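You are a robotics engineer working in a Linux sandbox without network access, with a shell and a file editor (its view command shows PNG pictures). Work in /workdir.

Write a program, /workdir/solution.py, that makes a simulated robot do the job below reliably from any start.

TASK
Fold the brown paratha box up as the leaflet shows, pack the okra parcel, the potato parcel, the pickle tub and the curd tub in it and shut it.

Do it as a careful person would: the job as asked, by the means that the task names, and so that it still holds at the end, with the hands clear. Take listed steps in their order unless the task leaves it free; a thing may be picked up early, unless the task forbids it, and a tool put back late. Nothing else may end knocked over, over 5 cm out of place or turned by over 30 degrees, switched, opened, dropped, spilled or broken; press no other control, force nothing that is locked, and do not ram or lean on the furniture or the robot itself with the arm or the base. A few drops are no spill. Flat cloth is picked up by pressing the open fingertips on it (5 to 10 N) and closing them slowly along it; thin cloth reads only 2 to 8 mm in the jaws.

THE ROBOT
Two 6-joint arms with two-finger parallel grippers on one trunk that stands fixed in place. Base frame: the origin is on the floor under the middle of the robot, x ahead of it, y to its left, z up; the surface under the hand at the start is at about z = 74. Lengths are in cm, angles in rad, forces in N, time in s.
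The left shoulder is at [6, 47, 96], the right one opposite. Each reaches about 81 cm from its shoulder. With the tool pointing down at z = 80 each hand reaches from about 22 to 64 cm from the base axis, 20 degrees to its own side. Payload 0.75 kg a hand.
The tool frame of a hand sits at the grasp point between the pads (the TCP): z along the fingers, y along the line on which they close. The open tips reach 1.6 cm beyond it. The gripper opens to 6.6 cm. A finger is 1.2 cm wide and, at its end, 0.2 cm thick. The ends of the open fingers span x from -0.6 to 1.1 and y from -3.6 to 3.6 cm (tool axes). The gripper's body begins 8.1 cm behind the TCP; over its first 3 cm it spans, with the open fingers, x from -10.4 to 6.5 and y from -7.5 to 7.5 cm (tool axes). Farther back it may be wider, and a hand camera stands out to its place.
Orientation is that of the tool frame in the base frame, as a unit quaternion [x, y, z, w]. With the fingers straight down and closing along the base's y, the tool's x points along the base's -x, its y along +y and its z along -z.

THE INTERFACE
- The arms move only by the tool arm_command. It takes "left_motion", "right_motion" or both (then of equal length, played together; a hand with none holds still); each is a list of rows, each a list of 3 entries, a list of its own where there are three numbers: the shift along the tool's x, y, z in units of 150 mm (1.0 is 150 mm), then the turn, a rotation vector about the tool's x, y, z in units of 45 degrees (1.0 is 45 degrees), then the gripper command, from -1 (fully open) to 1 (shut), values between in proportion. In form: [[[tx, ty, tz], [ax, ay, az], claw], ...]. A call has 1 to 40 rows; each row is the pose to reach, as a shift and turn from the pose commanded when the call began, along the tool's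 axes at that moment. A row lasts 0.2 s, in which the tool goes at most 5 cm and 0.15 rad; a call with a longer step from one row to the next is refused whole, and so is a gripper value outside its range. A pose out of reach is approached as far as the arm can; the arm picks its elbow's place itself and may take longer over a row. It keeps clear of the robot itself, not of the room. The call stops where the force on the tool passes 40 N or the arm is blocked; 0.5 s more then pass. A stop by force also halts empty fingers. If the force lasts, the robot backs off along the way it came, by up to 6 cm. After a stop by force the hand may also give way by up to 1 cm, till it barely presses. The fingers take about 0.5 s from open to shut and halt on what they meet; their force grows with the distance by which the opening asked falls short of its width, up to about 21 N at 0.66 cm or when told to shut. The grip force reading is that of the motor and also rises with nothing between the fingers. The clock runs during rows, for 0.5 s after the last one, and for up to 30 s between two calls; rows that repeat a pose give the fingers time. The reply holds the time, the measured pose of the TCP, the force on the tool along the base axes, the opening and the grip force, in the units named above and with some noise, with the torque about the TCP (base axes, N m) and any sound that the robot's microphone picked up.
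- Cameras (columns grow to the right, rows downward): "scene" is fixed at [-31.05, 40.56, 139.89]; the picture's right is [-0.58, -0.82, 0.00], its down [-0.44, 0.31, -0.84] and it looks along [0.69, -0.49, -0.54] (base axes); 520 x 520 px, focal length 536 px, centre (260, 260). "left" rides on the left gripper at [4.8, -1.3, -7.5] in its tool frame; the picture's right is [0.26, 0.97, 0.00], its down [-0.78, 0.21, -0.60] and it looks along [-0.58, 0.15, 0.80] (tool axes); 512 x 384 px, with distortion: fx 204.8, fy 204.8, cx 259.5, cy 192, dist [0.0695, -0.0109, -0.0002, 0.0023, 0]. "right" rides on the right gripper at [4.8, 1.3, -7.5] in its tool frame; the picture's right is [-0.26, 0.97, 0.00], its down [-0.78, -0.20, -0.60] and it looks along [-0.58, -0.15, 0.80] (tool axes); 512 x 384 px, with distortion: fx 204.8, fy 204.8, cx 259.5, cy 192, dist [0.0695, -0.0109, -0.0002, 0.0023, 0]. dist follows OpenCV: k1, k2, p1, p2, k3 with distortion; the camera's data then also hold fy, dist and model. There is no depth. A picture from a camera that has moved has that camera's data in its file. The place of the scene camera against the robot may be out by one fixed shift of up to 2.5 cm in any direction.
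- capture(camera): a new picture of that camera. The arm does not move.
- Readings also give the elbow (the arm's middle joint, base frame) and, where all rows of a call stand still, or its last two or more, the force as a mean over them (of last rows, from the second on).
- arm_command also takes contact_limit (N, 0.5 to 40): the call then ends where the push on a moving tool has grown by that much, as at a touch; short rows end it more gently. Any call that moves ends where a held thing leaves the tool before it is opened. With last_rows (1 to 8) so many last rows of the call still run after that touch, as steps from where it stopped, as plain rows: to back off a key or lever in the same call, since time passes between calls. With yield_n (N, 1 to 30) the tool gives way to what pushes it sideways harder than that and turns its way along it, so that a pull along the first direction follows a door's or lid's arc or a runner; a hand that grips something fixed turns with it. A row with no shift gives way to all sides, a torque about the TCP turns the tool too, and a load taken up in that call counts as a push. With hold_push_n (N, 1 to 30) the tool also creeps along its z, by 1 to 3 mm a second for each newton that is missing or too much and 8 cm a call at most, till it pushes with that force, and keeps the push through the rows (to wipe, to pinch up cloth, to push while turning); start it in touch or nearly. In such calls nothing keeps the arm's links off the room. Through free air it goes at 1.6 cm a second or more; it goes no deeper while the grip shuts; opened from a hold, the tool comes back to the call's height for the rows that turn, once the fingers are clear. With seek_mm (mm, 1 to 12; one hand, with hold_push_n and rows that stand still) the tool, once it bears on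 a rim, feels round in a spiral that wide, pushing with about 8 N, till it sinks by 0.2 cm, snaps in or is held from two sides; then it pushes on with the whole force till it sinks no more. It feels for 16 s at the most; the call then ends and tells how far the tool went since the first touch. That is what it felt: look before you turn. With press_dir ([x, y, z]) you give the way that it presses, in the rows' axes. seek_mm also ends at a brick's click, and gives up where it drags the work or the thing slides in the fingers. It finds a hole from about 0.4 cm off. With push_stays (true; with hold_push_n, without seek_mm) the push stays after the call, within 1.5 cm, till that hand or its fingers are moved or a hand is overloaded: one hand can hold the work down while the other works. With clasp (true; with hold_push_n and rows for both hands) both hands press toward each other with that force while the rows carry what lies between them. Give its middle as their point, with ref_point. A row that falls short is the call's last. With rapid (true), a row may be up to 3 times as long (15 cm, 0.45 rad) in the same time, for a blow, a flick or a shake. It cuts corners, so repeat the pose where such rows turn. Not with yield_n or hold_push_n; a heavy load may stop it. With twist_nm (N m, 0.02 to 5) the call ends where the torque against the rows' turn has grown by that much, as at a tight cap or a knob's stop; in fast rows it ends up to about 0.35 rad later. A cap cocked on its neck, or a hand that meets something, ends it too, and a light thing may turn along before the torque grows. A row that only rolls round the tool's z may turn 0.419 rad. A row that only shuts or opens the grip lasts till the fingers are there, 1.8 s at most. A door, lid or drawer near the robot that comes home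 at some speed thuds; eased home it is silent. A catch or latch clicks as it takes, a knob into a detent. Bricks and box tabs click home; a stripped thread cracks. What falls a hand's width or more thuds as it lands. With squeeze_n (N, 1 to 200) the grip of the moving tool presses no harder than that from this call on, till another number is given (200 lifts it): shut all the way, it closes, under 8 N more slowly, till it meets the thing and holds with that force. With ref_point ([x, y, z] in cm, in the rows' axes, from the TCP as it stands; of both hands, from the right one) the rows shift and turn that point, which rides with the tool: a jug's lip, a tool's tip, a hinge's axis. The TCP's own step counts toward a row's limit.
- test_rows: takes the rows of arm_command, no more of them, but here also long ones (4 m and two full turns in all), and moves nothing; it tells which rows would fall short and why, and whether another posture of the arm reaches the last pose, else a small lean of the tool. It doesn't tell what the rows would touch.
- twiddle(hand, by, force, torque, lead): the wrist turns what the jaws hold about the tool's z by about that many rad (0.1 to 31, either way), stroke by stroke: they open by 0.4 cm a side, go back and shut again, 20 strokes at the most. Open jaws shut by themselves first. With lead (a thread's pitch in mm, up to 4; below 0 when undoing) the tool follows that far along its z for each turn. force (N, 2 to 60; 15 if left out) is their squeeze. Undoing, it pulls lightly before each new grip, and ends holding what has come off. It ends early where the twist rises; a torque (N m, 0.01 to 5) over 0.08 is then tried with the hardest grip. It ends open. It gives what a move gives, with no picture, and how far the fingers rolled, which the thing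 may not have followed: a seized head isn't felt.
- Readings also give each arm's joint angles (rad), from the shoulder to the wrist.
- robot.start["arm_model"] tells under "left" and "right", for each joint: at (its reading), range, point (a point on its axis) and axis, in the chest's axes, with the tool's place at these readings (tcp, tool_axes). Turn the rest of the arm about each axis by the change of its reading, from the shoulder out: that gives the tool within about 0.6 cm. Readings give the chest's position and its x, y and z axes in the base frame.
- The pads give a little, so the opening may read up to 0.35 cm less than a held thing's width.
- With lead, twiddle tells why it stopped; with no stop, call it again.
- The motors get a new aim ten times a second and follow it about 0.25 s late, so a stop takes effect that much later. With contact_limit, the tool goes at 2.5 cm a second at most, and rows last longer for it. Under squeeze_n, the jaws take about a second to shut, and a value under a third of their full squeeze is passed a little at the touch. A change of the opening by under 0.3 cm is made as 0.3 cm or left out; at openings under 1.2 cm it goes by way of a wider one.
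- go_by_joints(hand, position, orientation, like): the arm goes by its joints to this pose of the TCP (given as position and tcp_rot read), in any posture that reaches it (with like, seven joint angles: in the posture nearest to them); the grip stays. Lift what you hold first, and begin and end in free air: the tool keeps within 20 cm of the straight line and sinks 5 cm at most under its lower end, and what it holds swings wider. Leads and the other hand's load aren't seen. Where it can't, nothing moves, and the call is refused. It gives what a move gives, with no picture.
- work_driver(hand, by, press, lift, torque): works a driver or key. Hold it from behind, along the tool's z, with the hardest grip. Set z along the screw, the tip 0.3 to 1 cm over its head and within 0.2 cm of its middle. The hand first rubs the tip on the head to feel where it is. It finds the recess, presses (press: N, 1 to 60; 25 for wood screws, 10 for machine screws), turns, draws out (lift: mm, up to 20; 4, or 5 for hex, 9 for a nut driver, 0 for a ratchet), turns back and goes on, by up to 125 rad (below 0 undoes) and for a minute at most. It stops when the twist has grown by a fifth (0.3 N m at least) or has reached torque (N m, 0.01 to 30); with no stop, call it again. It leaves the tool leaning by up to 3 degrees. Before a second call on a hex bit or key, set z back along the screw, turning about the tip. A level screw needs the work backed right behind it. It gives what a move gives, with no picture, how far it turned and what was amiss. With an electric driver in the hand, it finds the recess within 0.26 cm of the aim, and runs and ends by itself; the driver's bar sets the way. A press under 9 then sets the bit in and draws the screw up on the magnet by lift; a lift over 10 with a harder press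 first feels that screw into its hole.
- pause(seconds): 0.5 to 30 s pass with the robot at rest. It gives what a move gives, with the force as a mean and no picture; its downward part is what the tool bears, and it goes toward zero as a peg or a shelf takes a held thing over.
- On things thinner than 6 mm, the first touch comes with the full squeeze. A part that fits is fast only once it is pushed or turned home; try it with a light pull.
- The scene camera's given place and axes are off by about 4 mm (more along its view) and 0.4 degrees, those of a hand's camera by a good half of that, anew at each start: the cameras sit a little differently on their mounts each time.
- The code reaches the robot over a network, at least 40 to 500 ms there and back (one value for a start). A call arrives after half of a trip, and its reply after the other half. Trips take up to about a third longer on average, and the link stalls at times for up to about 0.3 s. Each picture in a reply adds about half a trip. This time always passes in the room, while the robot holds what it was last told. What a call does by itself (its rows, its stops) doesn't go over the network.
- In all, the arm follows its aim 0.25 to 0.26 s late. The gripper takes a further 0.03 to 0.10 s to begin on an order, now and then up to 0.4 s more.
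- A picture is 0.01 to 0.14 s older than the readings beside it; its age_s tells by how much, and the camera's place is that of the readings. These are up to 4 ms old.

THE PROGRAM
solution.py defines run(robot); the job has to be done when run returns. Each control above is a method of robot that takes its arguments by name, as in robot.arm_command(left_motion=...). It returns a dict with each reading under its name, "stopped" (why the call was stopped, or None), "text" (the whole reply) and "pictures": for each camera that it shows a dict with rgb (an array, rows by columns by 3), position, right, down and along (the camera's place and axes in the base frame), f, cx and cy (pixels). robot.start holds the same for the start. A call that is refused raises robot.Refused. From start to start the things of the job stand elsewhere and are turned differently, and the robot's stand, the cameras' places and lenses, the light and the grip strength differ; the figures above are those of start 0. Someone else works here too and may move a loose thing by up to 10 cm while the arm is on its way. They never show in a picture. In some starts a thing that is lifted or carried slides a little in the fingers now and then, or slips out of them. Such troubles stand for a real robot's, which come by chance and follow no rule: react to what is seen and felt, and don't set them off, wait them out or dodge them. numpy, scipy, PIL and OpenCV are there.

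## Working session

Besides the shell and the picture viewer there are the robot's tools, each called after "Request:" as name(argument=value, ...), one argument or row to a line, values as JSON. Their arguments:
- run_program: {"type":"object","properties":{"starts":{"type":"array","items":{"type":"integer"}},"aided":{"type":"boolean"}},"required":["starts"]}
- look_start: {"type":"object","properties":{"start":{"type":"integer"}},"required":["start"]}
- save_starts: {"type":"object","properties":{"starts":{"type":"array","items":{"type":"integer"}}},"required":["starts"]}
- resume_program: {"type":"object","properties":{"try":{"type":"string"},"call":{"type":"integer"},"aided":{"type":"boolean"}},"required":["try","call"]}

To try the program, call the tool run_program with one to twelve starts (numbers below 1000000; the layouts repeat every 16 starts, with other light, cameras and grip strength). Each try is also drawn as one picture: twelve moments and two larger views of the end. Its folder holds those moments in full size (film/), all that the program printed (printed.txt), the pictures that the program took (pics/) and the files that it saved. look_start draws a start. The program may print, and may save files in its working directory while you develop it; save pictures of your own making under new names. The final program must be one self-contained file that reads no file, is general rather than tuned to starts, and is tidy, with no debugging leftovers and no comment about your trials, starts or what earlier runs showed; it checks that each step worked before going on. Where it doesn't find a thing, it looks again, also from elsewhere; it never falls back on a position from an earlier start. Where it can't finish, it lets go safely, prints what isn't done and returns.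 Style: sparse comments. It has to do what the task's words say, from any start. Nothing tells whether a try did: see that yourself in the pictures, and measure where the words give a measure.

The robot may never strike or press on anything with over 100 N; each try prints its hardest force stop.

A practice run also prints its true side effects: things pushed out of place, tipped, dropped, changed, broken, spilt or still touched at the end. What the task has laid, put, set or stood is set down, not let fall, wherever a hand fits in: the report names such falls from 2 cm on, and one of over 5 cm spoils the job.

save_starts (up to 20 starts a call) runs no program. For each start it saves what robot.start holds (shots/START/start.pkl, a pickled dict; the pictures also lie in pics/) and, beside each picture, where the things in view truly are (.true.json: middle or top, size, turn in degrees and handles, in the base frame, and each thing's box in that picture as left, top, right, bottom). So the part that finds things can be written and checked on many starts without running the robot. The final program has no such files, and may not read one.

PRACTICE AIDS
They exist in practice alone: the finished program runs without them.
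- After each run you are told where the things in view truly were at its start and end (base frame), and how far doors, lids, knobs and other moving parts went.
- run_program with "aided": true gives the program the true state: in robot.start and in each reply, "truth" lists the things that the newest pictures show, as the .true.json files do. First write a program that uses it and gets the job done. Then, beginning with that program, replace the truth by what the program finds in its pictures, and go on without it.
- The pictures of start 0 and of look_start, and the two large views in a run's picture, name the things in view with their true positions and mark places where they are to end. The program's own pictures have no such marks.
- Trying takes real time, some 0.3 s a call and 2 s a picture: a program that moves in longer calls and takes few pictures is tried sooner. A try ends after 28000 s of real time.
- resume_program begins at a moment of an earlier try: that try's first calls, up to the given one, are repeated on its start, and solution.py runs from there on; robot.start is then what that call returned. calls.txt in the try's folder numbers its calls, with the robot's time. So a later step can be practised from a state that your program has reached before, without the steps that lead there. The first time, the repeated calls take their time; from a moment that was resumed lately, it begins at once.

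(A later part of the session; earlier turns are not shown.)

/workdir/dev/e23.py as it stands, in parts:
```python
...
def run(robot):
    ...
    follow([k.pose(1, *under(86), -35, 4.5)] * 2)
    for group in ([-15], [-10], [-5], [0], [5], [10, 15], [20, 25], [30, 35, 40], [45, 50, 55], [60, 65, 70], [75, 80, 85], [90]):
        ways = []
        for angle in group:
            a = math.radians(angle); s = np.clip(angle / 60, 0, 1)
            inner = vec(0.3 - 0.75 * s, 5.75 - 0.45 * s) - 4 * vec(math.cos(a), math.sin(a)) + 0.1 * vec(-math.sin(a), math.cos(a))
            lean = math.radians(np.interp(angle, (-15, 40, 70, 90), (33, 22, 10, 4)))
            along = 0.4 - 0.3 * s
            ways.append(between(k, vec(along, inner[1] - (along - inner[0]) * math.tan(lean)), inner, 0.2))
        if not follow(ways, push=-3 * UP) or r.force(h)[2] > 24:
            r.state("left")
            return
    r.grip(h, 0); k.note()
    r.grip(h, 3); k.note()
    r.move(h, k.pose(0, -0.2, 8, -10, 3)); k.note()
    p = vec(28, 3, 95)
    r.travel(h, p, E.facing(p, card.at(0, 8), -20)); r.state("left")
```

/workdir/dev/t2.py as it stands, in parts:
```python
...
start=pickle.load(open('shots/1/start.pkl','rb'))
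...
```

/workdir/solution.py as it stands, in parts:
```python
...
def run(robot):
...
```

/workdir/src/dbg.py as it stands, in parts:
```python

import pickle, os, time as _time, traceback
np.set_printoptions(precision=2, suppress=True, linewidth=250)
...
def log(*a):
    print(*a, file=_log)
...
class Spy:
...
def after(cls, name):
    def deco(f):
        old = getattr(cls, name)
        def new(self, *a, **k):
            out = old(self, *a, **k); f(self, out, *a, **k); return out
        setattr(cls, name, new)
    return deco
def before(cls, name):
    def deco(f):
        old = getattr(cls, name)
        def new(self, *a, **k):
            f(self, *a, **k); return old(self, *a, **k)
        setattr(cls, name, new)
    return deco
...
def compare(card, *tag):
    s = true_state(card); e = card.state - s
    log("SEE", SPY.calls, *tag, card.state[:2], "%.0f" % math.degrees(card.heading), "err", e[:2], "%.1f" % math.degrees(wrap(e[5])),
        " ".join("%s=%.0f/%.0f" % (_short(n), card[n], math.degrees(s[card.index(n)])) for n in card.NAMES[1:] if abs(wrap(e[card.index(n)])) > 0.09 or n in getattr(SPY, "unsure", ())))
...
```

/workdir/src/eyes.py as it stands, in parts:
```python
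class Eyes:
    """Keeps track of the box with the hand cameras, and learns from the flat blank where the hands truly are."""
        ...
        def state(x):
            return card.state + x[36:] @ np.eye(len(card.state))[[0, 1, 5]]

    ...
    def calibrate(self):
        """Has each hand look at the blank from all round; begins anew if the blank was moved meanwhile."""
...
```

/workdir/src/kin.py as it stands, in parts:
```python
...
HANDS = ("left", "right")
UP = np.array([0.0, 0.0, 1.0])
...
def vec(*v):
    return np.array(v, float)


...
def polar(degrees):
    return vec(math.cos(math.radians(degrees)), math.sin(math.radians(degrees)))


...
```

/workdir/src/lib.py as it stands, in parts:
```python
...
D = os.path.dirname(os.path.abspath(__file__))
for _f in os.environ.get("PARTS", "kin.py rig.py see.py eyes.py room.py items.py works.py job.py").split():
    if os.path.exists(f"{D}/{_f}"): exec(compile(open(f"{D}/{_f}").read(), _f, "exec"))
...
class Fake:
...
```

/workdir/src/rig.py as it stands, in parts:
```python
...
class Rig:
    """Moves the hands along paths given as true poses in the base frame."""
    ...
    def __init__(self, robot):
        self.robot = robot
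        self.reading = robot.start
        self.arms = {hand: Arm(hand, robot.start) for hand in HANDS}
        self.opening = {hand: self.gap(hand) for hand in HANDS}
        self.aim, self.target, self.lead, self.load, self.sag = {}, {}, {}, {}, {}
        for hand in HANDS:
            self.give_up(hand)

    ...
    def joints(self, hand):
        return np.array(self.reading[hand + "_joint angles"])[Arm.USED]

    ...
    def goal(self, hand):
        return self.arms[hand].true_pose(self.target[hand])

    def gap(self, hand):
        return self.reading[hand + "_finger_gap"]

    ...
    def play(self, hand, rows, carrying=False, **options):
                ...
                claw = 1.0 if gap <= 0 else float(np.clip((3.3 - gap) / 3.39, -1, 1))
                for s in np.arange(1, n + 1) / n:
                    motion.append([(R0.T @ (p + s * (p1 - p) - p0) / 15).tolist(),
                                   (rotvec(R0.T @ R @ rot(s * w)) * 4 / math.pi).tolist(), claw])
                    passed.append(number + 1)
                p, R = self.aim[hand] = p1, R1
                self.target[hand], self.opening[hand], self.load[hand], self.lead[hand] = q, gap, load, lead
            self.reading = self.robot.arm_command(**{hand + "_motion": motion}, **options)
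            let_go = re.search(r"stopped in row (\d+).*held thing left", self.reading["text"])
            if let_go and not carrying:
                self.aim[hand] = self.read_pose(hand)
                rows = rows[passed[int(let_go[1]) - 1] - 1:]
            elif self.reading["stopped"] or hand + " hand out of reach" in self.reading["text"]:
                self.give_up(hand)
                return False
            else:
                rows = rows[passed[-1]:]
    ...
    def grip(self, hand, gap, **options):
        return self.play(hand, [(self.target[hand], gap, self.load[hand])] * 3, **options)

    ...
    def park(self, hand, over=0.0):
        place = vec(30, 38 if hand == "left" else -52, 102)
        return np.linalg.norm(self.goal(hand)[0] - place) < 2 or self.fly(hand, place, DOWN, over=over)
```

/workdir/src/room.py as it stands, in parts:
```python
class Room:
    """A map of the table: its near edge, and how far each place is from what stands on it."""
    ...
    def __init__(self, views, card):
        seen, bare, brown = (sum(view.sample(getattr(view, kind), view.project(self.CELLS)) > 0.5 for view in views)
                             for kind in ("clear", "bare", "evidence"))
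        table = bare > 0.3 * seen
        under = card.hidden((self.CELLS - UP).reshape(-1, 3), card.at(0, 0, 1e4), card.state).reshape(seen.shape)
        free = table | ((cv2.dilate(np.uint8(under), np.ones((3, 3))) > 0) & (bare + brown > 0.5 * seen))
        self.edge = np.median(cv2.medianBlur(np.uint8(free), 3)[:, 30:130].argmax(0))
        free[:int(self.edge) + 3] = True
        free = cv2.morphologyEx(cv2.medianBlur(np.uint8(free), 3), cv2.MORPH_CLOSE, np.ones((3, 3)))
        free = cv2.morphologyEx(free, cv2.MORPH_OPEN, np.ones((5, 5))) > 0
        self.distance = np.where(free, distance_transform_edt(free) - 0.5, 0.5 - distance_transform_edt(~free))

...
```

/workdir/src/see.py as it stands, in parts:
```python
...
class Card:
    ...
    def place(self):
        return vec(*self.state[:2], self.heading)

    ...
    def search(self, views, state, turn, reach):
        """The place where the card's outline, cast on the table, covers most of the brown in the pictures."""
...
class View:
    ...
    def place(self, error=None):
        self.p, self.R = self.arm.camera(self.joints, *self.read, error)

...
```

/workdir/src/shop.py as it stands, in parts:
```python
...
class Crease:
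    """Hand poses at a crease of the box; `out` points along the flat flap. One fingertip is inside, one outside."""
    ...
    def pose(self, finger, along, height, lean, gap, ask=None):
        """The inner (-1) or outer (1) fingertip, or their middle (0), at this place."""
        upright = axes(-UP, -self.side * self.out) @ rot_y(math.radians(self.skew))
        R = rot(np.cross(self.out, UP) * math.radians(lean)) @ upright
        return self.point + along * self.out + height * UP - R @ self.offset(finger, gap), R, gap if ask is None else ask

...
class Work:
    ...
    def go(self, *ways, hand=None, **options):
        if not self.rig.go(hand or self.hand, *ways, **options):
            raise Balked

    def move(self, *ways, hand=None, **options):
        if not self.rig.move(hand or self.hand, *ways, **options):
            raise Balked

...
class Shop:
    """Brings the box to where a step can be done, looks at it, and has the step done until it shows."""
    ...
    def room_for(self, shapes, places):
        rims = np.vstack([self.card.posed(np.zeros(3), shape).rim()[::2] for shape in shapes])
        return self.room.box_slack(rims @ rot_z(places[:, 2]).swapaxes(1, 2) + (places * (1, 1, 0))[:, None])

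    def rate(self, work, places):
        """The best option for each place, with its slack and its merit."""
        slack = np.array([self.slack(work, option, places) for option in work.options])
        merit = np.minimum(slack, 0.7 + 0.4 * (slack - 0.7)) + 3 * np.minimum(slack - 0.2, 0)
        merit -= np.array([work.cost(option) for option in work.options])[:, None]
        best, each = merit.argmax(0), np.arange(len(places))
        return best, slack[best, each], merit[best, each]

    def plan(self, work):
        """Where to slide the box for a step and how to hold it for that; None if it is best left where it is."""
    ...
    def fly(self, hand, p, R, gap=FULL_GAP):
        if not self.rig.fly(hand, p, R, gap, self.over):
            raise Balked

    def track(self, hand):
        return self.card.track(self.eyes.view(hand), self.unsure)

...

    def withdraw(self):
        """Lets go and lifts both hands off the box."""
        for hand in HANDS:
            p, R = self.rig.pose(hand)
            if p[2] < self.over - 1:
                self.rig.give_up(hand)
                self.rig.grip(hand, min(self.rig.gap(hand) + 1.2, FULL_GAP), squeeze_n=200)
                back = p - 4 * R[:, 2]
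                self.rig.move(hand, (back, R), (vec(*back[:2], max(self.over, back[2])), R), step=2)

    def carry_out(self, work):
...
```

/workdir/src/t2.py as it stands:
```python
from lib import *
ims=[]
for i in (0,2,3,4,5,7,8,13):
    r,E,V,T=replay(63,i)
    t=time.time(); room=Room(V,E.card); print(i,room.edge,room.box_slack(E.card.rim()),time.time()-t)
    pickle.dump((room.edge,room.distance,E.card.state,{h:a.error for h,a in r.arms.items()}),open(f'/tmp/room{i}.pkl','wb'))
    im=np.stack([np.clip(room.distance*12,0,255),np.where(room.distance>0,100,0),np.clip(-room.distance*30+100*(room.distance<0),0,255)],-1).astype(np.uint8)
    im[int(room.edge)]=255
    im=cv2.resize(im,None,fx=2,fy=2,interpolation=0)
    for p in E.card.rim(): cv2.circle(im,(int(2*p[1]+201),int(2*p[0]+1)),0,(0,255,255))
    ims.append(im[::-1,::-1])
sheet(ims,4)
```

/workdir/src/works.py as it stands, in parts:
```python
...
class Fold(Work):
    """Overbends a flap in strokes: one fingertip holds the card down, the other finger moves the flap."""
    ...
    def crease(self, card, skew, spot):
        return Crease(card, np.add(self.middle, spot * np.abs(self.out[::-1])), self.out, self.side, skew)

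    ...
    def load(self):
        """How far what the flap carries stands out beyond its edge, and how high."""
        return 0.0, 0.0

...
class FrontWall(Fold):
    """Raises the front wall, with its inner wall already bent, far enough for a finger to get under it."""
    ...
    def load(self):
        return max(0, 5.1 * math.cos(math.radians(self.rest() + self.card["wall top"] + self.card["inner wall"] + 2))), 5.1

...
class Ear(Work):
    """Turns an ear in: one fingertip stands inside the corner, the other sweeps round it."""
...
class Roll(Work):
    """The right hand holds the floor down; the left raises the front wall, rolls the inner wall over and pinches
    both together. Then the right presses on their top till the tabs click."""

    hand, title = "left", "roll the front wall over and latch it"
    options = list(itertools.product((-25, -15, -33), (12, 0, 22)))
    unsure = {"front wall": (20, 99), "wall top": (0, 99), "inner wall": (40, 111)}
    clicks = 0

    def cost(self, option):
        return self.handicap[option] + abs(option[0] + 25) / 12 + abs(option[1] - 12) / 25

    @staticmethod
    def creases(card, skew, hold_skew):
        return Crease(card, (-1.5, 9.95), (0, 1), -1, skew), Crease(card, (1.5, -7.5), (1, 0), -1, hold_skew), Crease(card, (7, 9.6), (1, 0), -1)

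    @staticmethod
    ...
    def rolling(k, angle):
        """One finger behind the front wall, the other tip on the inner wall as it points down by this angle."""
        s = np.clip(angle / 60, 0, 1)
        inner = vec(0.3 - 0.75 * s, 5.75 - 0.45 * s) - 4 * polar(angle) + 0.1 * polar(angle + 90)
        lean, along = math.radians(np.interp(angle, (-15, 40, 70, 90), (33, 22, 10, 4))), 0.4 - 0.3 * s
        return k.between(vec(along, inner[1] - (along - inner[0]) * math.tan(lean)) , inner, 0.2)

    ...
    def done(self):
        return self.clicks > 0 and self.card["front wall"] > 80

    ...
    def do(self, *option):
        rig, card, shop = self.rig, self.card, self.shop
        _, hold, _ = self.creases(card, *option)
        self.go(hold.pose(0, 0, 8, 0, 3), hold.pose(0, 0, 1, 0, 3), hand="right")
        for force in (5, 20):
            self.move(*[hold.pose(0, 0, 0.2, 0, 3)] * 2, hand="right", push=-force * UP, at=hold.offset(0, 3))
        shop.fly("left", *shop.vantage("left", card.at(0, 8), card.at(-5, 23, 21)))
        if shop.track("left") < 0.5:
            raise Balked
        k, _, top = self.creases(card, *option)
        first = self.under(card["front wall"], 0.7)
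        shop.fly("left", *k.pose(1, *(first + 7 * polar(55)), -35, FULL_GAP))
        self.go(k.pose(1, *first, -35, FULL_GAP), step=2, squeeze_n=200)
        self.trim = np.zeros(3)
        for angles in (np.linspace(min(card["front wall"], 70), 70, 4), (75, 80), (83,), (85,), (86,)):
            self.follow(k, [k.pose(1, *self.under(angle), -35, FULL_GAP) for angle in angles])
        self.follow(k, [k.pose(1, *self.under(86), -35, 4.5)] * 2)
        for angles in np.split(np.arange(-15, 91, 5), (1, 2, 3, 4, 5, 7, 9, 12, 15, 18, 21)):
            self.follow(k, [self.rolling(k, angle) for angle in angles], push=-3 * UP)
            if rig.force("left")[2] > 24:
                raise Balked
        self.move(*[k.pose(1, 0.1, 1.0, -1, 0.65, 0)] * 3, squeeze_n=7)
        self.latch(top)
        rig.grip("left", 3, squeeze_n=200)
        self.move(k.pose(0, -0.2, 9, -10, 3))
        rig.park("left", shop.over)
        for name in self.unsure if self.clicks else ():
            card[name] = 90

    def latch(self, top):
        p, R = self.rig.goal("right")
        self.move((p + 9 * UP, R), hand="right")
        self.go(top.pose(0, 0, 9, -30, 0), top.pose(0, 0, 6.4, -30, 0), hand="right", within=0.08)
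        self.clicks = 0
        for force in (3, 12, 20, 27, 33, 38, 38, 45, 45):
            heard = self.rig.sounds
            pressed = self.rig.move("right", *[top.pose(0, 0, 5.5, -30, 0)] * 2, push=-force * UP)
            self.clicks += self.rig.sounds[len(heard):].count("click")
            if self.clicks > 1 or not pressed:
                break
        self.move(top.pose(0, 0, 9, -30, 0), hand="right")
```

```bash
cd /workdir/src
python3 - <<'EOF'
s=open('rig.py').read()
s=s.replace("""        self.reading = robot.start
""","""        self.reading, self.clicks = robot.start, 0
""")
s=s.replace("""            let_go = re.search(""","""            self.clicks += "".join(re.findall(r"heard:.*", self.reading["text"])).count("click")
            let_go = re.search(""")
open('rig.py','w').write(s)
s=open('works.py').read()
s=s.replace("""        self.clicks = 0
        for force in (3, 12, 20, 27, 33, 38, 38, 45, 45):
            heard = self.rig.sounds
            pressed = self.rig.move("right", *[top.pose(0, 0, 5.5, -30, 0)] * 2, push=-force * UP)
            self.clicks += self.rig.sounds[len(heard):].count("click")
            if self.clicks > 1 or not pressed:
                break
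""","""        for force in (3, 12, 20, 27, 33, 38, 44, 50, 50):
            self.rig.move("right", *[top.pose(0, 0, 5.5, -30, 0)] * 2, push=-force * UP)
            if self.rig.clicks > 1:
                break
""")
s=s.replace("    clicks = 0\n","").replace("return self.clicks > 0 and","return self.rig.clicks > 0 and").replace("if self.clicks else","if rig.clicks else").replace("math.tan(lean)) , inner","math.tan(lean)), inner")
s+='''

class Held(Work):
    """A step for which the left hand holds the box by its front wall."""

    def holding(self, card, skew, height, gap=2.2):
        return Crease(card, (-2.5, 9.72), (0, 1), -1, skew).pose(0, 0, height, 0, gap)

    def cost(self, option):
        return self.handicap[option] + abs(option[0] + 20) / 25

    def poses(self, card, skew, *option):
        look = Crease(card, (-5, -14), (0, -1), 1).pose(0, 0, 17, 0, 0)
        return ([("right", p, R) for p, R, _ in [look] + self.reaching(card, *option)]
                + [("left", *self.holding(card, skew, height)[:2]) for height in (11, 2.5)])

    def do(self, skew, *option):
        rig, shop = self.rig, self.shop
        shop.fly("left", *self.holding(self.card, skew, 11))
        for height in (7, 2.5):
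            self.go(self.holding(self.card, skew, height), hand="left")
        rig.grip("left", 0, squeeze_n=200)
        if not 0.2 < rig.gap("left") < 1.2 or shop.track("right") < 0.5:
            raise Balked
        self.work(*option)
        p, R = rig.goal("left")
        rig.grip("left", 2.2)
        self.move((p + 8 * UP, R), hand="left")
        rig.park("left", shop.over)


class BackEars(Held):
    """Overbends the back ears, so that they rest out of the back wall's way."""

    title = "set the back ears square"
    options = list(itertools.product((-25, -12, -35), (-12, 0, 12), (25, 12, 0)))
    unsure = {"left back ear": (50, 111), "right back ear": (50, 111)}

    def cost(self, option):
        return super().cost(option) + abs(option[1] + 12) / 60 + abs(option[2] - 25) / 60

    @staticmethod
    def pushing(card, sign, skew, angle, height=3.7, clear=0.0):
        normal = polar(-angle)
        x, y = 3.2 * polar(-angle - 90) + normal * (0.1 + clear + vec(0.6, 0.45))
        return Crease(card, (sign * (9.6 + x), y - 9.7), (0, -1), 1, skew).pose(0, 0, height, 0, 0)

    def reaching(self, card, *skews):
        return [self.pushing(card, sign, skew, angle) for sign, skew in zip((1, -1), skews) for angle in (70, 166)]

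    def done(self):
        return min(self.card[name] for name in self.unsure) > 81

    def work(self, *skews):
        for sign, skew, name in zip((1, -1), skews, self.unsure):
            first = min(self.card[name], 70)
            self.go(*(self.pushing(self.card, sign, skew, first, height, 1) for height in (9, 3.7)))
            self.move(*(self.pushing(self.card, sign, skew, angle) for angle in (80, 95, 110, 125, 140, 155, 166)), step=0.6)
            self.card[name] = 90
            self.move(*(self.pushing(self.card, sign, skew, *way) for way in ((130,), (90,), (80, 3.7, 0.5), (80, 9, 0.5))), step=1.5)


class BackWall(Held):
    """Takes the lid by its flap and swings it over the box, which creases the back wall."""

    title = "raise the back wall"
    options = list(itertools.product((-25, -12, -35), (0, 12, -12)))
    shapes = [{"back wall": 10}, {"back wall": 90}]
    unsure = {"back wall": (0, 60), "lid": (-30, 30), "lid flap": (40, 100)}

    def cost(self, option):
        return super().cost(option) + abs(option[1]) / 25

    @staticmethod
    def swung(card, skew, angle, gap=0, up=0.0, pull=-0.15):
        flap = (24.5 + pull) * polar(angle) + (2.4 + up) * polar(min(angle + 63, 135))
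        return Crease(card, (0, -9.95), (0, -1), 1, skew).pose(0, *flap, min(angle - 27, 45), gap)

    def reaching(self, card, skew):
        return [self.swung(card, skew, angle) for angle in range(0, 104, 17)]

    def done(self):
        return lid_end(self.card)[1] > 2.2

    def work(self, skew):
        card = self.card
        first = math.degrees(math.atan2(*lid_end(card)[::-1]))
        self.shop.fly("right", *self.swung(card, skew, first, 3, 9, 0))
        self.go(self.swung(card, skew, first, 3, 0, 0), step=2)
        self.rig.grip("right", 0, squeeze_n=200)
        self.move(*(self.swung(card, skew, angle) for angle in np.linspace(first, 103, 21)))
        self.move(*(self.swung(card, skew, angle) for angle in range(95, 29, -5)))
        self.rig.grip("right", 3)
        card["back wall"], card["lid"] = 20, -2
        self.move(self.swung(card, skew, 30, 3, 6))


def on_lid(wall, lid, distance, off=0.0):
    """A place on the lid's outside, as seen along the back wall's lower crease."""
    return 5.28 * polar(wall) + distance * polar(wall + lid) + off * polar(wall + lid - 90) + (0, 0.1)


def lid_end(card):
    return on_lid(card["back wall"], card["lid"], 19.22)
'''
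open('works.py','w').write(s)
EOF
cat > job.py <<'EOF'


class Job:
    def __init__(self, robot):
        self.rig = Rig(robot)
        self.eyes = Eyes(self.rig)
        self.shop = None
        self.steps = [self.survey, self.sides, self.ears, self.inner_wall, self.front_wall, self.roll, self.lid_flaps,
                      self.back_ears, self.back_wall]

    def survey(self):
        views = self.eyes.calibrate()
        self.shop = Shop(self.rig, self.eyes, Room(views, self.eyes.card))

    def easiest_first(self, works):
        shop = self.shop
        while works:
            here = shop.card.place[None]
            work = max(works, key=lambda w: shop.rate(w, here)[2][0] + 3 * min(shop.room_for(w.shapes, here)[0], 0))
            shop.carry_out(work)
            works.remove(work)

    def sides(self):
        self.easiest_first([Fold(self.shop, name + " side", (9.6 * s, 0), (s, 0), s, 5.19, 158, 77, (2, -2, -5, 5))
                            for name, s in (("left", 1), ("right", -1))])

    def ears(self):
        self.easiest_first([Ear(self.shop, sx, sy) for sx in (-1, 1) for sy in (1, -1)])

    def inner_wall(self):
        self.shop.carry_out(Fold(self.shop, "inner wall", (0, 15.375), (0, 1), -1, 5.315, 152, 65, (-2, 0, 2)))

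    def front_wall(self):
        self.shop.carry_out(FrontWall(self.shop))

    def roll(self):
        self.shop.carry_out(Roll(self.shop))

    def lid_flaps(self):
        works = [Fold(self.shop, name + " lid wing", (9.24 * s, -26.5), (s, 0), s, 4.52, 174, 86, (0, 2, -2))
                 for name, s in (("left", 1), ("right", -1))]
        self.easiest_first(works + [Fold(self.shop, "lid flap", (0, -34.45), (0, -1), 1, 4.49, 120, 55, (0, 2, -2))])

    def back_ears(self):
        self.shop.carry_out(BackEars(self.shop))

    def back_wall(self):
        self.shop.carry_out(BackWall(self.shop))
EOF
cat > t4.py <<'EOF'
import os; os.environ["PARTS"]="kin.py rig.py see.py eyes.py room.py shop.py works.py items.py pack.py job.py"
from lib import *
def fake(self, work):
    t=time.time(); plan=self.plan(work); out=""
    if plan:
        self.card.state[[0,1,5]]=plan[0]; out="-> %s %s"%(np.round(plan[0]*(1,1,57.3)).astype(int),plan[1])
    b,s,m=self.rate(work,self.card.place[None]); room=self.room_for(work.shapes,self.card.place[None])[0]
    if plan or s[0]<0.3 or room<0 or '-v' in sys.argv: print("   ",work.title[-22:],out,work.options[b[0]],"slack %.1f room %.1f  %.1fs"%(s[0],room,time.time()-t), "!!!" if min(s[0],room)<0 else "")
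    c=self.card
    if isinstance(work,FrontWall): c[work.name]=47
    elif isinstance(work,Fold): c[work.name]=0.61*(work.peak-16)
    elif isinstance(work,Ear): c[work.name]=73
    elif isinstance(work,BackWall): c["back wall"]=20
    else:
        for n in work.unsure: c[n]=90
Shop.carry_out=fake
for i in map(int,sys.argv[1].split(',')):
    J=Job(Fake(i)); room=Room.__new__(Room); room.edge,room.distance,J.eyes.card.state,err=pickle.load(open(f'/tmp/room{i}.pkl','rb'))
    for h in HANDS: J.rig.arms[h].error=err[h]
    J.shop=Shop(J.rig,J.eyes,room); print(i,J.eyes.card.place*(1,1,57.3))
    for s in J.steps[1:]: s()
EOF
sed -i 's/room.py items.py works.py job.py/room.py shop.py works.py items.py pack.py job.py/' lib.py; python3 t2.py >/dev/null; python3 t4.py 0,2,3,4,5,7,8,13
```

```text
0 [ 30.64 -18.85 -36.57]
    fold the right side -> [ 39 -16 -12] (0, 0, 1) (0, 2) slack 1.9 room 2.7  0.7s 
    fold the inner wall -> [ 38 -17  -4] (0, 0, 1) (0, -2) slack 2.0 room 4.9  1.0s 
    wall over and latch it -> [ 37 -18 -24] (0, 0, 1) (-25, 12) slack 1.0 room 3.5  1.0s 
    fold the lid flap -> [ 39 -20 -12] (0, 0, 1) (0, 0) slack 2.0 room 2.9  1.2s 
    old the right lid wing -> [ 42 -23   4] (0, 0, 1) (0, 0) slack 2.0 room 2.5  1.1s 
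    t the back ears square -> [ 39 -16   0] (0, 0, 1) (-25, -12, 25) slack 2.0 room 4.5  1.6s 
2 [ 35.12 -37.     3.26]
    fold the left side  (20, 2) slack 1.6 room -0.5  0.1s !!!
    fold the right side -> [ 41 -34   0] (0, 0, 1) (0, 2) slack 2.0 room 2.6  0.7s 
    wall over and latch it -> [ 33 -20   4] (0, 0, 1) (-25, 12) slack 0.7 room 4.0  0.7s 
    old the right lid wing -> [ 35 -34  12] (0, 0, 1) (0, 0) slack 2.0 room 3.7  0.6s 
    t the back ears square -> [ 33 -18  -4] (0, 0, 1) (-25, -12, 25) slack 1.9 room 2.7  1.1s 
3 [ 36.28 -30.27  12.94]
     in the right back ear  (0, 1) slack 0.3 room 0.6  0.0s 
    in the right front ear -> [ 38 -30   0] (0, 0, 1) (0, 1) slack 2.0 room 2.9  0.3s 
    wall over and latch it -> [ 33 -20   4] (0, 0, 1) (-25, 12) slack 0.7 room 2.0  0.6s 
    old the right lid wing -> [ 34 -35  16] (0, 0, 1) (0, 0) slack 2.0 room 2.5  0.7s 
    t the back ears square -> [ 34 -18  -8] (0, 0, 1) (-25, -12, 25) slack 2.0 room 2.0  1.0s 
4 [ 42.96 -26.1   -5.82]
    fold the right side -> [ 46 -28  -8] (0, 0, 1) (0, 2) slack 2.0 room 5.9  1.1s 
    wall over and latch it -> [ 37 -18 -28] (0, 0, 1) (-25, 0) slack 1.8 room 2.4  1.2s 
    fold the left lid wing -> [ 43 -14 -24] (0, 0, 1) (10, 0) slack 2.0 room 6.0  1.6s 
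    fold the lid flap -> [ 44 -14 -12] (0, 0, 1) (0, 0) slack 2.0 room 4.4  1.7s 
    old the right lid wing -> [ 47 -16   0] (0, 0, -1) (0, 0) slack 2.0 room 3.7  1.3s 
    raise the back wall  (-35, -12) slack 0.3 room 3.7  0.0s 
5 [ 49.79 -27.42   9.14]
    fold the left side -> [ 48 -30 -16] (0, 0, -1) (0, 2) slack 2.0 room 3.1  1.5s 
    wall over and latch it -> [ 37 -18 -24] (0, 0, 1) (-25, 12) slack 0.9 room 2.9  1.1s 
    fold the left lid wing -> [ 43 -17 -24] (0, 0, 1) (10, 0) slack 2.0 room 2.6  1.8s 
    fold the lid flap -> [ 44 -18 -16] (0, 0, 1) (0, 0) slack 2.0 room 3.5  1.5s 
    old the right lid wing -> [ 48 -18  -4] (0, 0, -1) (0, 0) slack 2.0 room 2.7  1.5s 
    t the back ears square -> [ 38 -17 -12] (0, 0, -1) (-25, -12, 25) slack 2.0 room 3.1  2.2s 
7 [ 33.42 -26.09 -24.88]
    fold the right side -> [ 39 -28 -16] (0, 0, 1) (0, 2) slack 2.0 room 2.9  0.9s 
    wall over and latch it -> [ 37 -18 -24] (0, 0, 1) (-25, 12) slack 0.6 room 5.2  0.9s 
    fold the lid flap -> [ 39 -20  -8] (0, 0, 1) (0, 0) slack 2.0 room 7.0  1.1s 
    old the right lid wing -> [ 47 -16  -4] (0, 0, -1) (0, 0) slack 2.0 room 2.5  1.0s 
    raise the back wall -> [ 35 -16   8] (0, -5, 1) (-25, 0) slack 1.9 room 2.5  1.1s 
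8 [ 42.32 -11.48 -15.59]
    fold the left side  (0, -2) slack 2.0 room -2.0  0.1s !!!
    fold the right side -> [ 41 -17 -16] (0, 0, 1) (0, 2) slack 2.0 room 3.2  1.3s 
    fold the inner wall -> [ 41 -18  -4] (0, 0, 1) (0, -2) slack 2.0 room 5.1  1.7s 
    wall over and latch it -> [ 37 -18 -24] (0, 0, 1) (-25, 12) slack 0.7 room 5.6  1.3s 
    fold the left lid wing  (20, 2) slack 0.2 room 5.6  0.0s 
    fold the lid flap -> [ 39 -18  -8] (0, 0, 1) (0, 0) slack 2.0 room 7.0  2.1s 
    old the right lid wing -> [ 44 -18   4] (0, 0, 1) (0, 0) slack 2.0 room 8.9  1.8s 
    t the back ears square -> [ 43 -14   0] (0, 0, 1) (-25, -12, 25) slack 2.0 room 8.8  2.8s 
13 [ 39.83 -15.18   9.98]
    fold the left side  (0, 2) slack 1.9 room -1.6  0.1s !!!
    fold the right side -> [ 40 -18   0] (0, 0, 1) (0, 2) slack 2.0 room 2.7  1.1s 
    wall over and latch it -> [ 37 -18 -28] (0, 0, 1) (-25, 12) slack 1.1 room 5.3  1.1s 
    fold the left lid wing -> [ 43 -10 -28] (0, 0, 1) (0, 0) slack 1.8 room 2.3  1.8s 
    fold the lid flap  (10, 0) slack 2.0 room -0.2  0.0s !!!
    old the right lid wing -> [ 44 -10 -12] (0, 0, -1) (0, 0) slack 1.9 room 3.1  1.4s 
    raise the back wall -> [ 37 -11  24] (0, 0, -1) (-25, 0) slack 2.0 room 3.3  1.4s 
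```

```bash
cd /workdir/src; python3 t2.py
cat >> dbg.py <<'EOF'
def name_of(w): return getattr(w, "title", type(w).__name__)
@after(Shop, "track")
def _(shop, share, hand):
    SPY.unsure = tuple(shop.unsure); compare(shop.card, hand[0], "share %.2f" % share)
@after(Shop, "plan")
def _(shop, plan, work):
    b, s, m = shop.rate(work, shop.card.place[None])
    log("PLAN", SPY.calls, name_of(work), "here", work.options[b[0]], "slack %.1f room %.1f" % (s[0], shop.room_for(work.shapes, shop.card.place[None])[0]), *(("->", plan[0] * (1, 1, 57.3), plan[1]) if plan else ()))
@before(Shop, "withdraw")
def _(shop): log("BALK", SPY.calls, traceback.format_exc().strip().split("\n")[-6:-2])
@after(Fold, "take")
def _(w, out, k, rest): log("TAKE", SPY.calls, w.name, "rest %.0f inside %.1f depth %.2f" % (rest, *out), "skew", k.skew)
@after(Fold, "bend")
def _(w, out, *a): log("BEND", SPY.calls, "to %.0f" % out)
def save(job, k):
    robot, job.rig.robot = job.rig.robot, None
    pickle.dump((dict(job.__dict__, steps=None), SPY.calls, SPY.truth), open("ck%d.pkl" % k, "wb"))
    job.rig.robot = robot
    log("CK", k, "call", SPY.calls, "t %.0f" % job.rig.reading["time"], "real %.0f" % (_time.time() - _T0), "next", job.steps[k].__name__ if k < len(job.steps) else "")
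_T0 = _time.time()
def drive(robot, last=99, resume=None):
    global SPY
    SPY = Spy(robot); job = Job(SPY); first = 0
    if robot.start["time"] > 5:
        import glob
        for f in glob.glob("/workdir/runs/%s/ck*.pkl" % resume):
            d, calls, truth = pickle.load(open(f, "rb"))
            if abs(d["rig"].reading["time"] - robot.start["time"]) < 6 and np.abs(d["rig"].joints("right") - job.rig.joints("right")).max() < 0.01:
                first = int(re.search(r"ck(\d+)", f)[1]); job.__dict__.update(d, steps=job.steps)
                job.rig.robot, job.rig.reading, SPY.calls, SPY.rig, SPY.eyes = SPY, robot.start, calls, job.rig, job.eyes
                SPY.truth = dict(truth, **SPY.truth); break
        else: log("FAIL no checkpoint"); return
    try:
        for k in range(first, min(last, len(job.steps))):
            job.steps[k](); save(job, k + 1)
        log("END ok")
    except Exception as e:
        log("FAIL", SPY.calls, repr(e)); log(traceback.format_exc())
EOF
python3 - <<'EOF'
s=open('/workdir/src/dbg.py').read()
s=s.replace("import pickle, os,","import sys, types, pickle, os,")
s=s.replace("_T0 = _time.time()","""_T0 = _time.time()
_m = sys.modules["sol"] = types.ModuleType("sol")
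for _n, _c in list(globals().items()):
    if isinstance(_c, type) and _c.__module__ == Rig.__module__ and _c is not Rig or _c is Rig: setattr(_m, _n, _c)
for _c in vars(_m).values():
    if isinstance(_c, type): _c.__module__ = "sol\"""")
open('/workdir/src/dbg.py','w').write(s)
EOF
cat > go.sh <<'EOF'
#!/bin/bash
# go.sh [last step] [resume glob]
cd /workdir/src
printf 'def run(robot):\n    drive(robot, %s, "%s")\n' "${1:-99}" "$2" > /tmp/runner.py
./mk.sh $(ls kin.py rig.py see.py eyes.py room.py shop.py works.py items.py pack.py job.py -U 2>/dev/null) dbg.py /tmp/runner.py
EOF
chmod +x go.sh; ./go.sh; grep -n "^class\|^def" ../solution.py | head -40
```

```text
0 17.0 2.987588474283551 0.10188889503479004
2 18.0 -0.45810748924863026 0.07869458198547363
3 18.0 0.564495124669878 0.08563733100891113
4 28.0 4.881989193867155 0.08101248741149902
5 28.0 0.2215046409718643 0.09666776657104492
7 18.0 3.335887665777812 0.0898435115814209
8 23.0 -2.3008786590448818 0.09655189514160156
13 19.0 -1.6307397645839692 0.09354734420776367
19:def vec(*v):
23:def unit(v):
28:def rot(v):
32:def rotvec(R):
36:def rot_about(k, a):
43:def rot_y(a):
47:def rot_z(a):
51:def polar(degrees):
55:def wrap(a):
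59:def axes(z, y):
69:class Arm:
157:class Trouble(Exception):
161:class Rig:
309:def box_panels():
337:class Card:
516:class View:
580:class Eyes:
680:class Room:
713:class Balked(Exception):
717:class Crease:
738:class Work:
780:class Drag(Work):
808:class Shop:
960:def flap_edge(width, angle):
966:class Fold(Work):
1072:class FrontWall(Fold):
1087:class Ear(Work):
1136:class Roll(Work):
1218:class Held(Work):
1247:class BackEars(Held):
1278:class BackWall(Held):
1313:def on_lid(wall, lid, distance, off=0.0):
1318:def lid_end(card):
1322:class Job:
1373:def log(*a):
1377:class Spy:
1401:def after(cls, name):
1408:def before(cls, name):
1415:def true_state(card):
1423:def compare(card, *tag):
```

View /workdir/v/m.png

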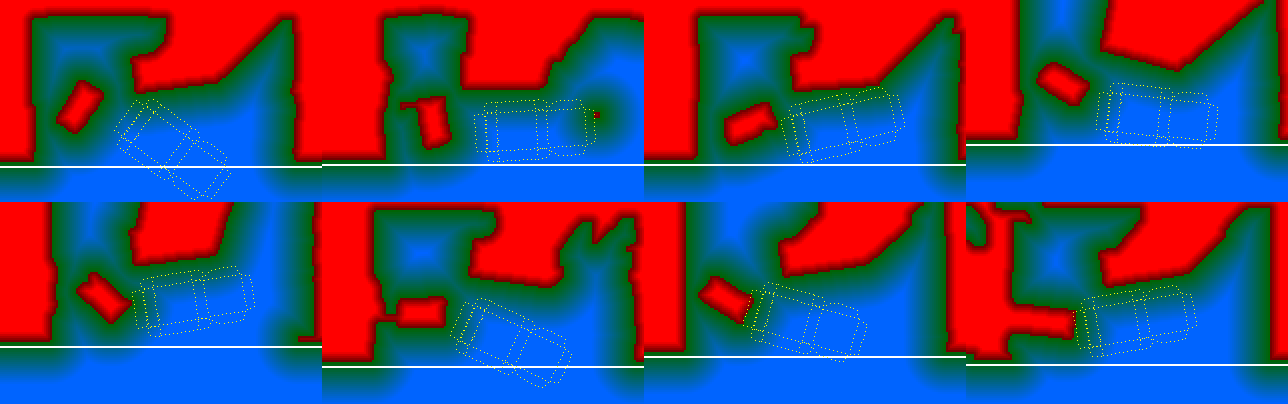

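```bash
cd /workdir/src; sed -i 's/cv2.dilate(np.uint8(under), np.ones((3, 3)))/cv2.dilate(np.uint8(under), np.ones((5, 5)))/' room.py; python3 t2.py; ./go.sh
```

```text
0 17.0 2.987588474283551 0.09320235252380371
2 18.0 -0.45810748924863026 0.09215283393859863
3 18.0 0.564495124669878 0.09548068046569824
4 28.0 4.881989193867155 0.08922767639160156
5 28.0 0.2215046409718643 0.08623647689819336
7 18.0 3.335887665777812 0.09083747863769531
8 23.0 -2.3008786590448818 0.09122014045715332
13 19.0 -1.6307397645839692 0.08941912651062012
```

Request:
run_program(
  starts=[1],
  aided=true,
)

```text
start 1: the program ran to its end; ended at 1381 s after 915 calls; force stops 5, the hardest at 47 N; side effects: none; picture: runs/064_start1/film.png
truly, at the start (base frame, cm): brown paratha box middle [32.5, -30.1, 74.1], turned -174.0 degrees; okra parcel middle [46.1, 9.1, 75.6], turned 133.0 degrees; brown paratha box inside top [32.5, -30.2, 74.2], turned -174.0 degrees; potato parcel middle [41.4, 14.1, 75.6], turned 135.0 degrees; pickle tub middle [37.4, 0.5, 75.8], turned 134.0 degrees; curd tub middle [32.4, 5.7, 75.8], turned 134.0 degrees; brown paratha box left side middle [44.7, -28.9, 74.1], turned to 0.0 degrees (shut 90.0, open 0.0); brown paratha box front wall middle [31.2, -17.6, 74.1], turned to -0.0 degrees (shut 90.0, open 0.0); brown paratha box left front ear middle [43.3, -16.3, 74.1], turned to -0.0 degrees (shut 90.0, open 0.0); brown paratha box wall top middle [30.9, -14.8, 74.1], turned to -0.0 degrees (shut 90.0, open 0.0); brown paratha box inner wall middle [30.6, -12.0, 74.1], turned to -0.0 degrees (shut 90.0, open 0.0); brown paratha box back wall middle [33.8, -42.6, 74.1], turned to -0.0 degrees (shut 90.0, open 0.0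); brown paratha box right side middle [20.4, -31.4, 74.1], turned to 0.0 degrees (shut 90.0, open 0.0); brown paratha box left back ear middle [45.9, -41.3, 74.1], turned to 0.0 degrees (shut 90.0, open 0.0); order tray middle [40.3, 8.3, 74.6], turned 134.0 degrees; leaflet middle [65.2, -33.4, 87.3], turned -88.0 degrees
truly, at the end (base frame, cm): brown paratha box middle [38.7, -16.6, 74.1], turned -175.0 degrees; okra parcel middle [46.1, 9.2, 75.6], turned 133.0 degrees; brown paratha box inside top [38.7, -16.7, 74.2], turned -175.0 degrees; potato parcel middle [41.5, 14.1, 75.6], turned 135.0 degrees; pickle tub middle [37.4, 0.6, 75.8], turned 134.0 degrees; curd tub middle [32.4, 5.8, 75.8], turned 134.0 degrees; brown paratha box right lid wing middle [31.9, -41.3, 80.3], turned to 103.0 degrees (shut 90.0, open 0.0); brown paratha box right back ear middle [32.6, -26.9, 76.7], turned to 89.9 degrees (shut 90.0, open 0.0); brown paratha box lid middle [40.7, -40.7, 78.2], turned to -2.3 degrees (shut 90.0, open 0.0); brown paratha box back wall middle [39.7, -29.0, 74.9], turned to 17.7 degrees (shut 90.0, open 0.0); brown paratha box left back ear middle [46.2, -25.8, 76.6], turned to 89.2 degrees (shut 90.0, open 0.0); brown paratha box left lid wing middle [49.6, -39.8, 80.3], turned to 97.9 degrees (shut 90.0, open 0.0); brown paratha box right side middle [29.1, -17.4, 76.7], turned to 89.1 degrees (shut 90.0, open 0.0); brown paratha box lid flap middle [41.5, -50.4, 82.9], turned to 61.8 degrees (shut 90.0, open 0.0); brown paratha box left side middle [48.2, -15.8, 76.7], turned to 90.5 degrees (shut 90.0, open 0.0); brown paratha box wall top middle [37.9, -6.9, 79.3], turned to 81.6 degrees (shut 90.0, open 0.0)
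truly, parts that move: brown paratha box left side turns from 90 (shut) to 0 (open) degrees: 0 at the start, 0 to 146.1 on the way, 90.5 at the end; brown paratha box front wall turns from 90 (shut) to 0 (open) degrees: -0 at the start, -5.1 to 98.3 on the way, 89.5 at the end; brown paratha box left front ear turns from 90 (shut) to 0 (open) degrees: -0 at the start, -17.4 to 129.1 on the way, 89.6 at the end; brown paratha box wall top turns from 90 (shut) to 0 (open) degrees: -0 at the start, -1 to 88.9 on the way, 81.6 at the end; brown paratha box inner wall turns from 90 (shut) to 0 (open) degrees: -0 at the start, -0.1 to 155.6 on the way, 97.5 at the end; brown paratha box back wall turns from 90 (shut) to 0 (open) degrees: -0 at the start, -2.8 to 17.7 on the way, 17.7 at the end; brown paratha box right side turns from 90 (shut) to 0 (open) degrees: 0 at the start, 0 to 155.2 on the way, 89.1 at the end; brown paratha box left back ear turns from 90 (shut) to 0 (open) degrees: 0 at the start, -17.4 to 172 on the way, 89.2 at the end
```

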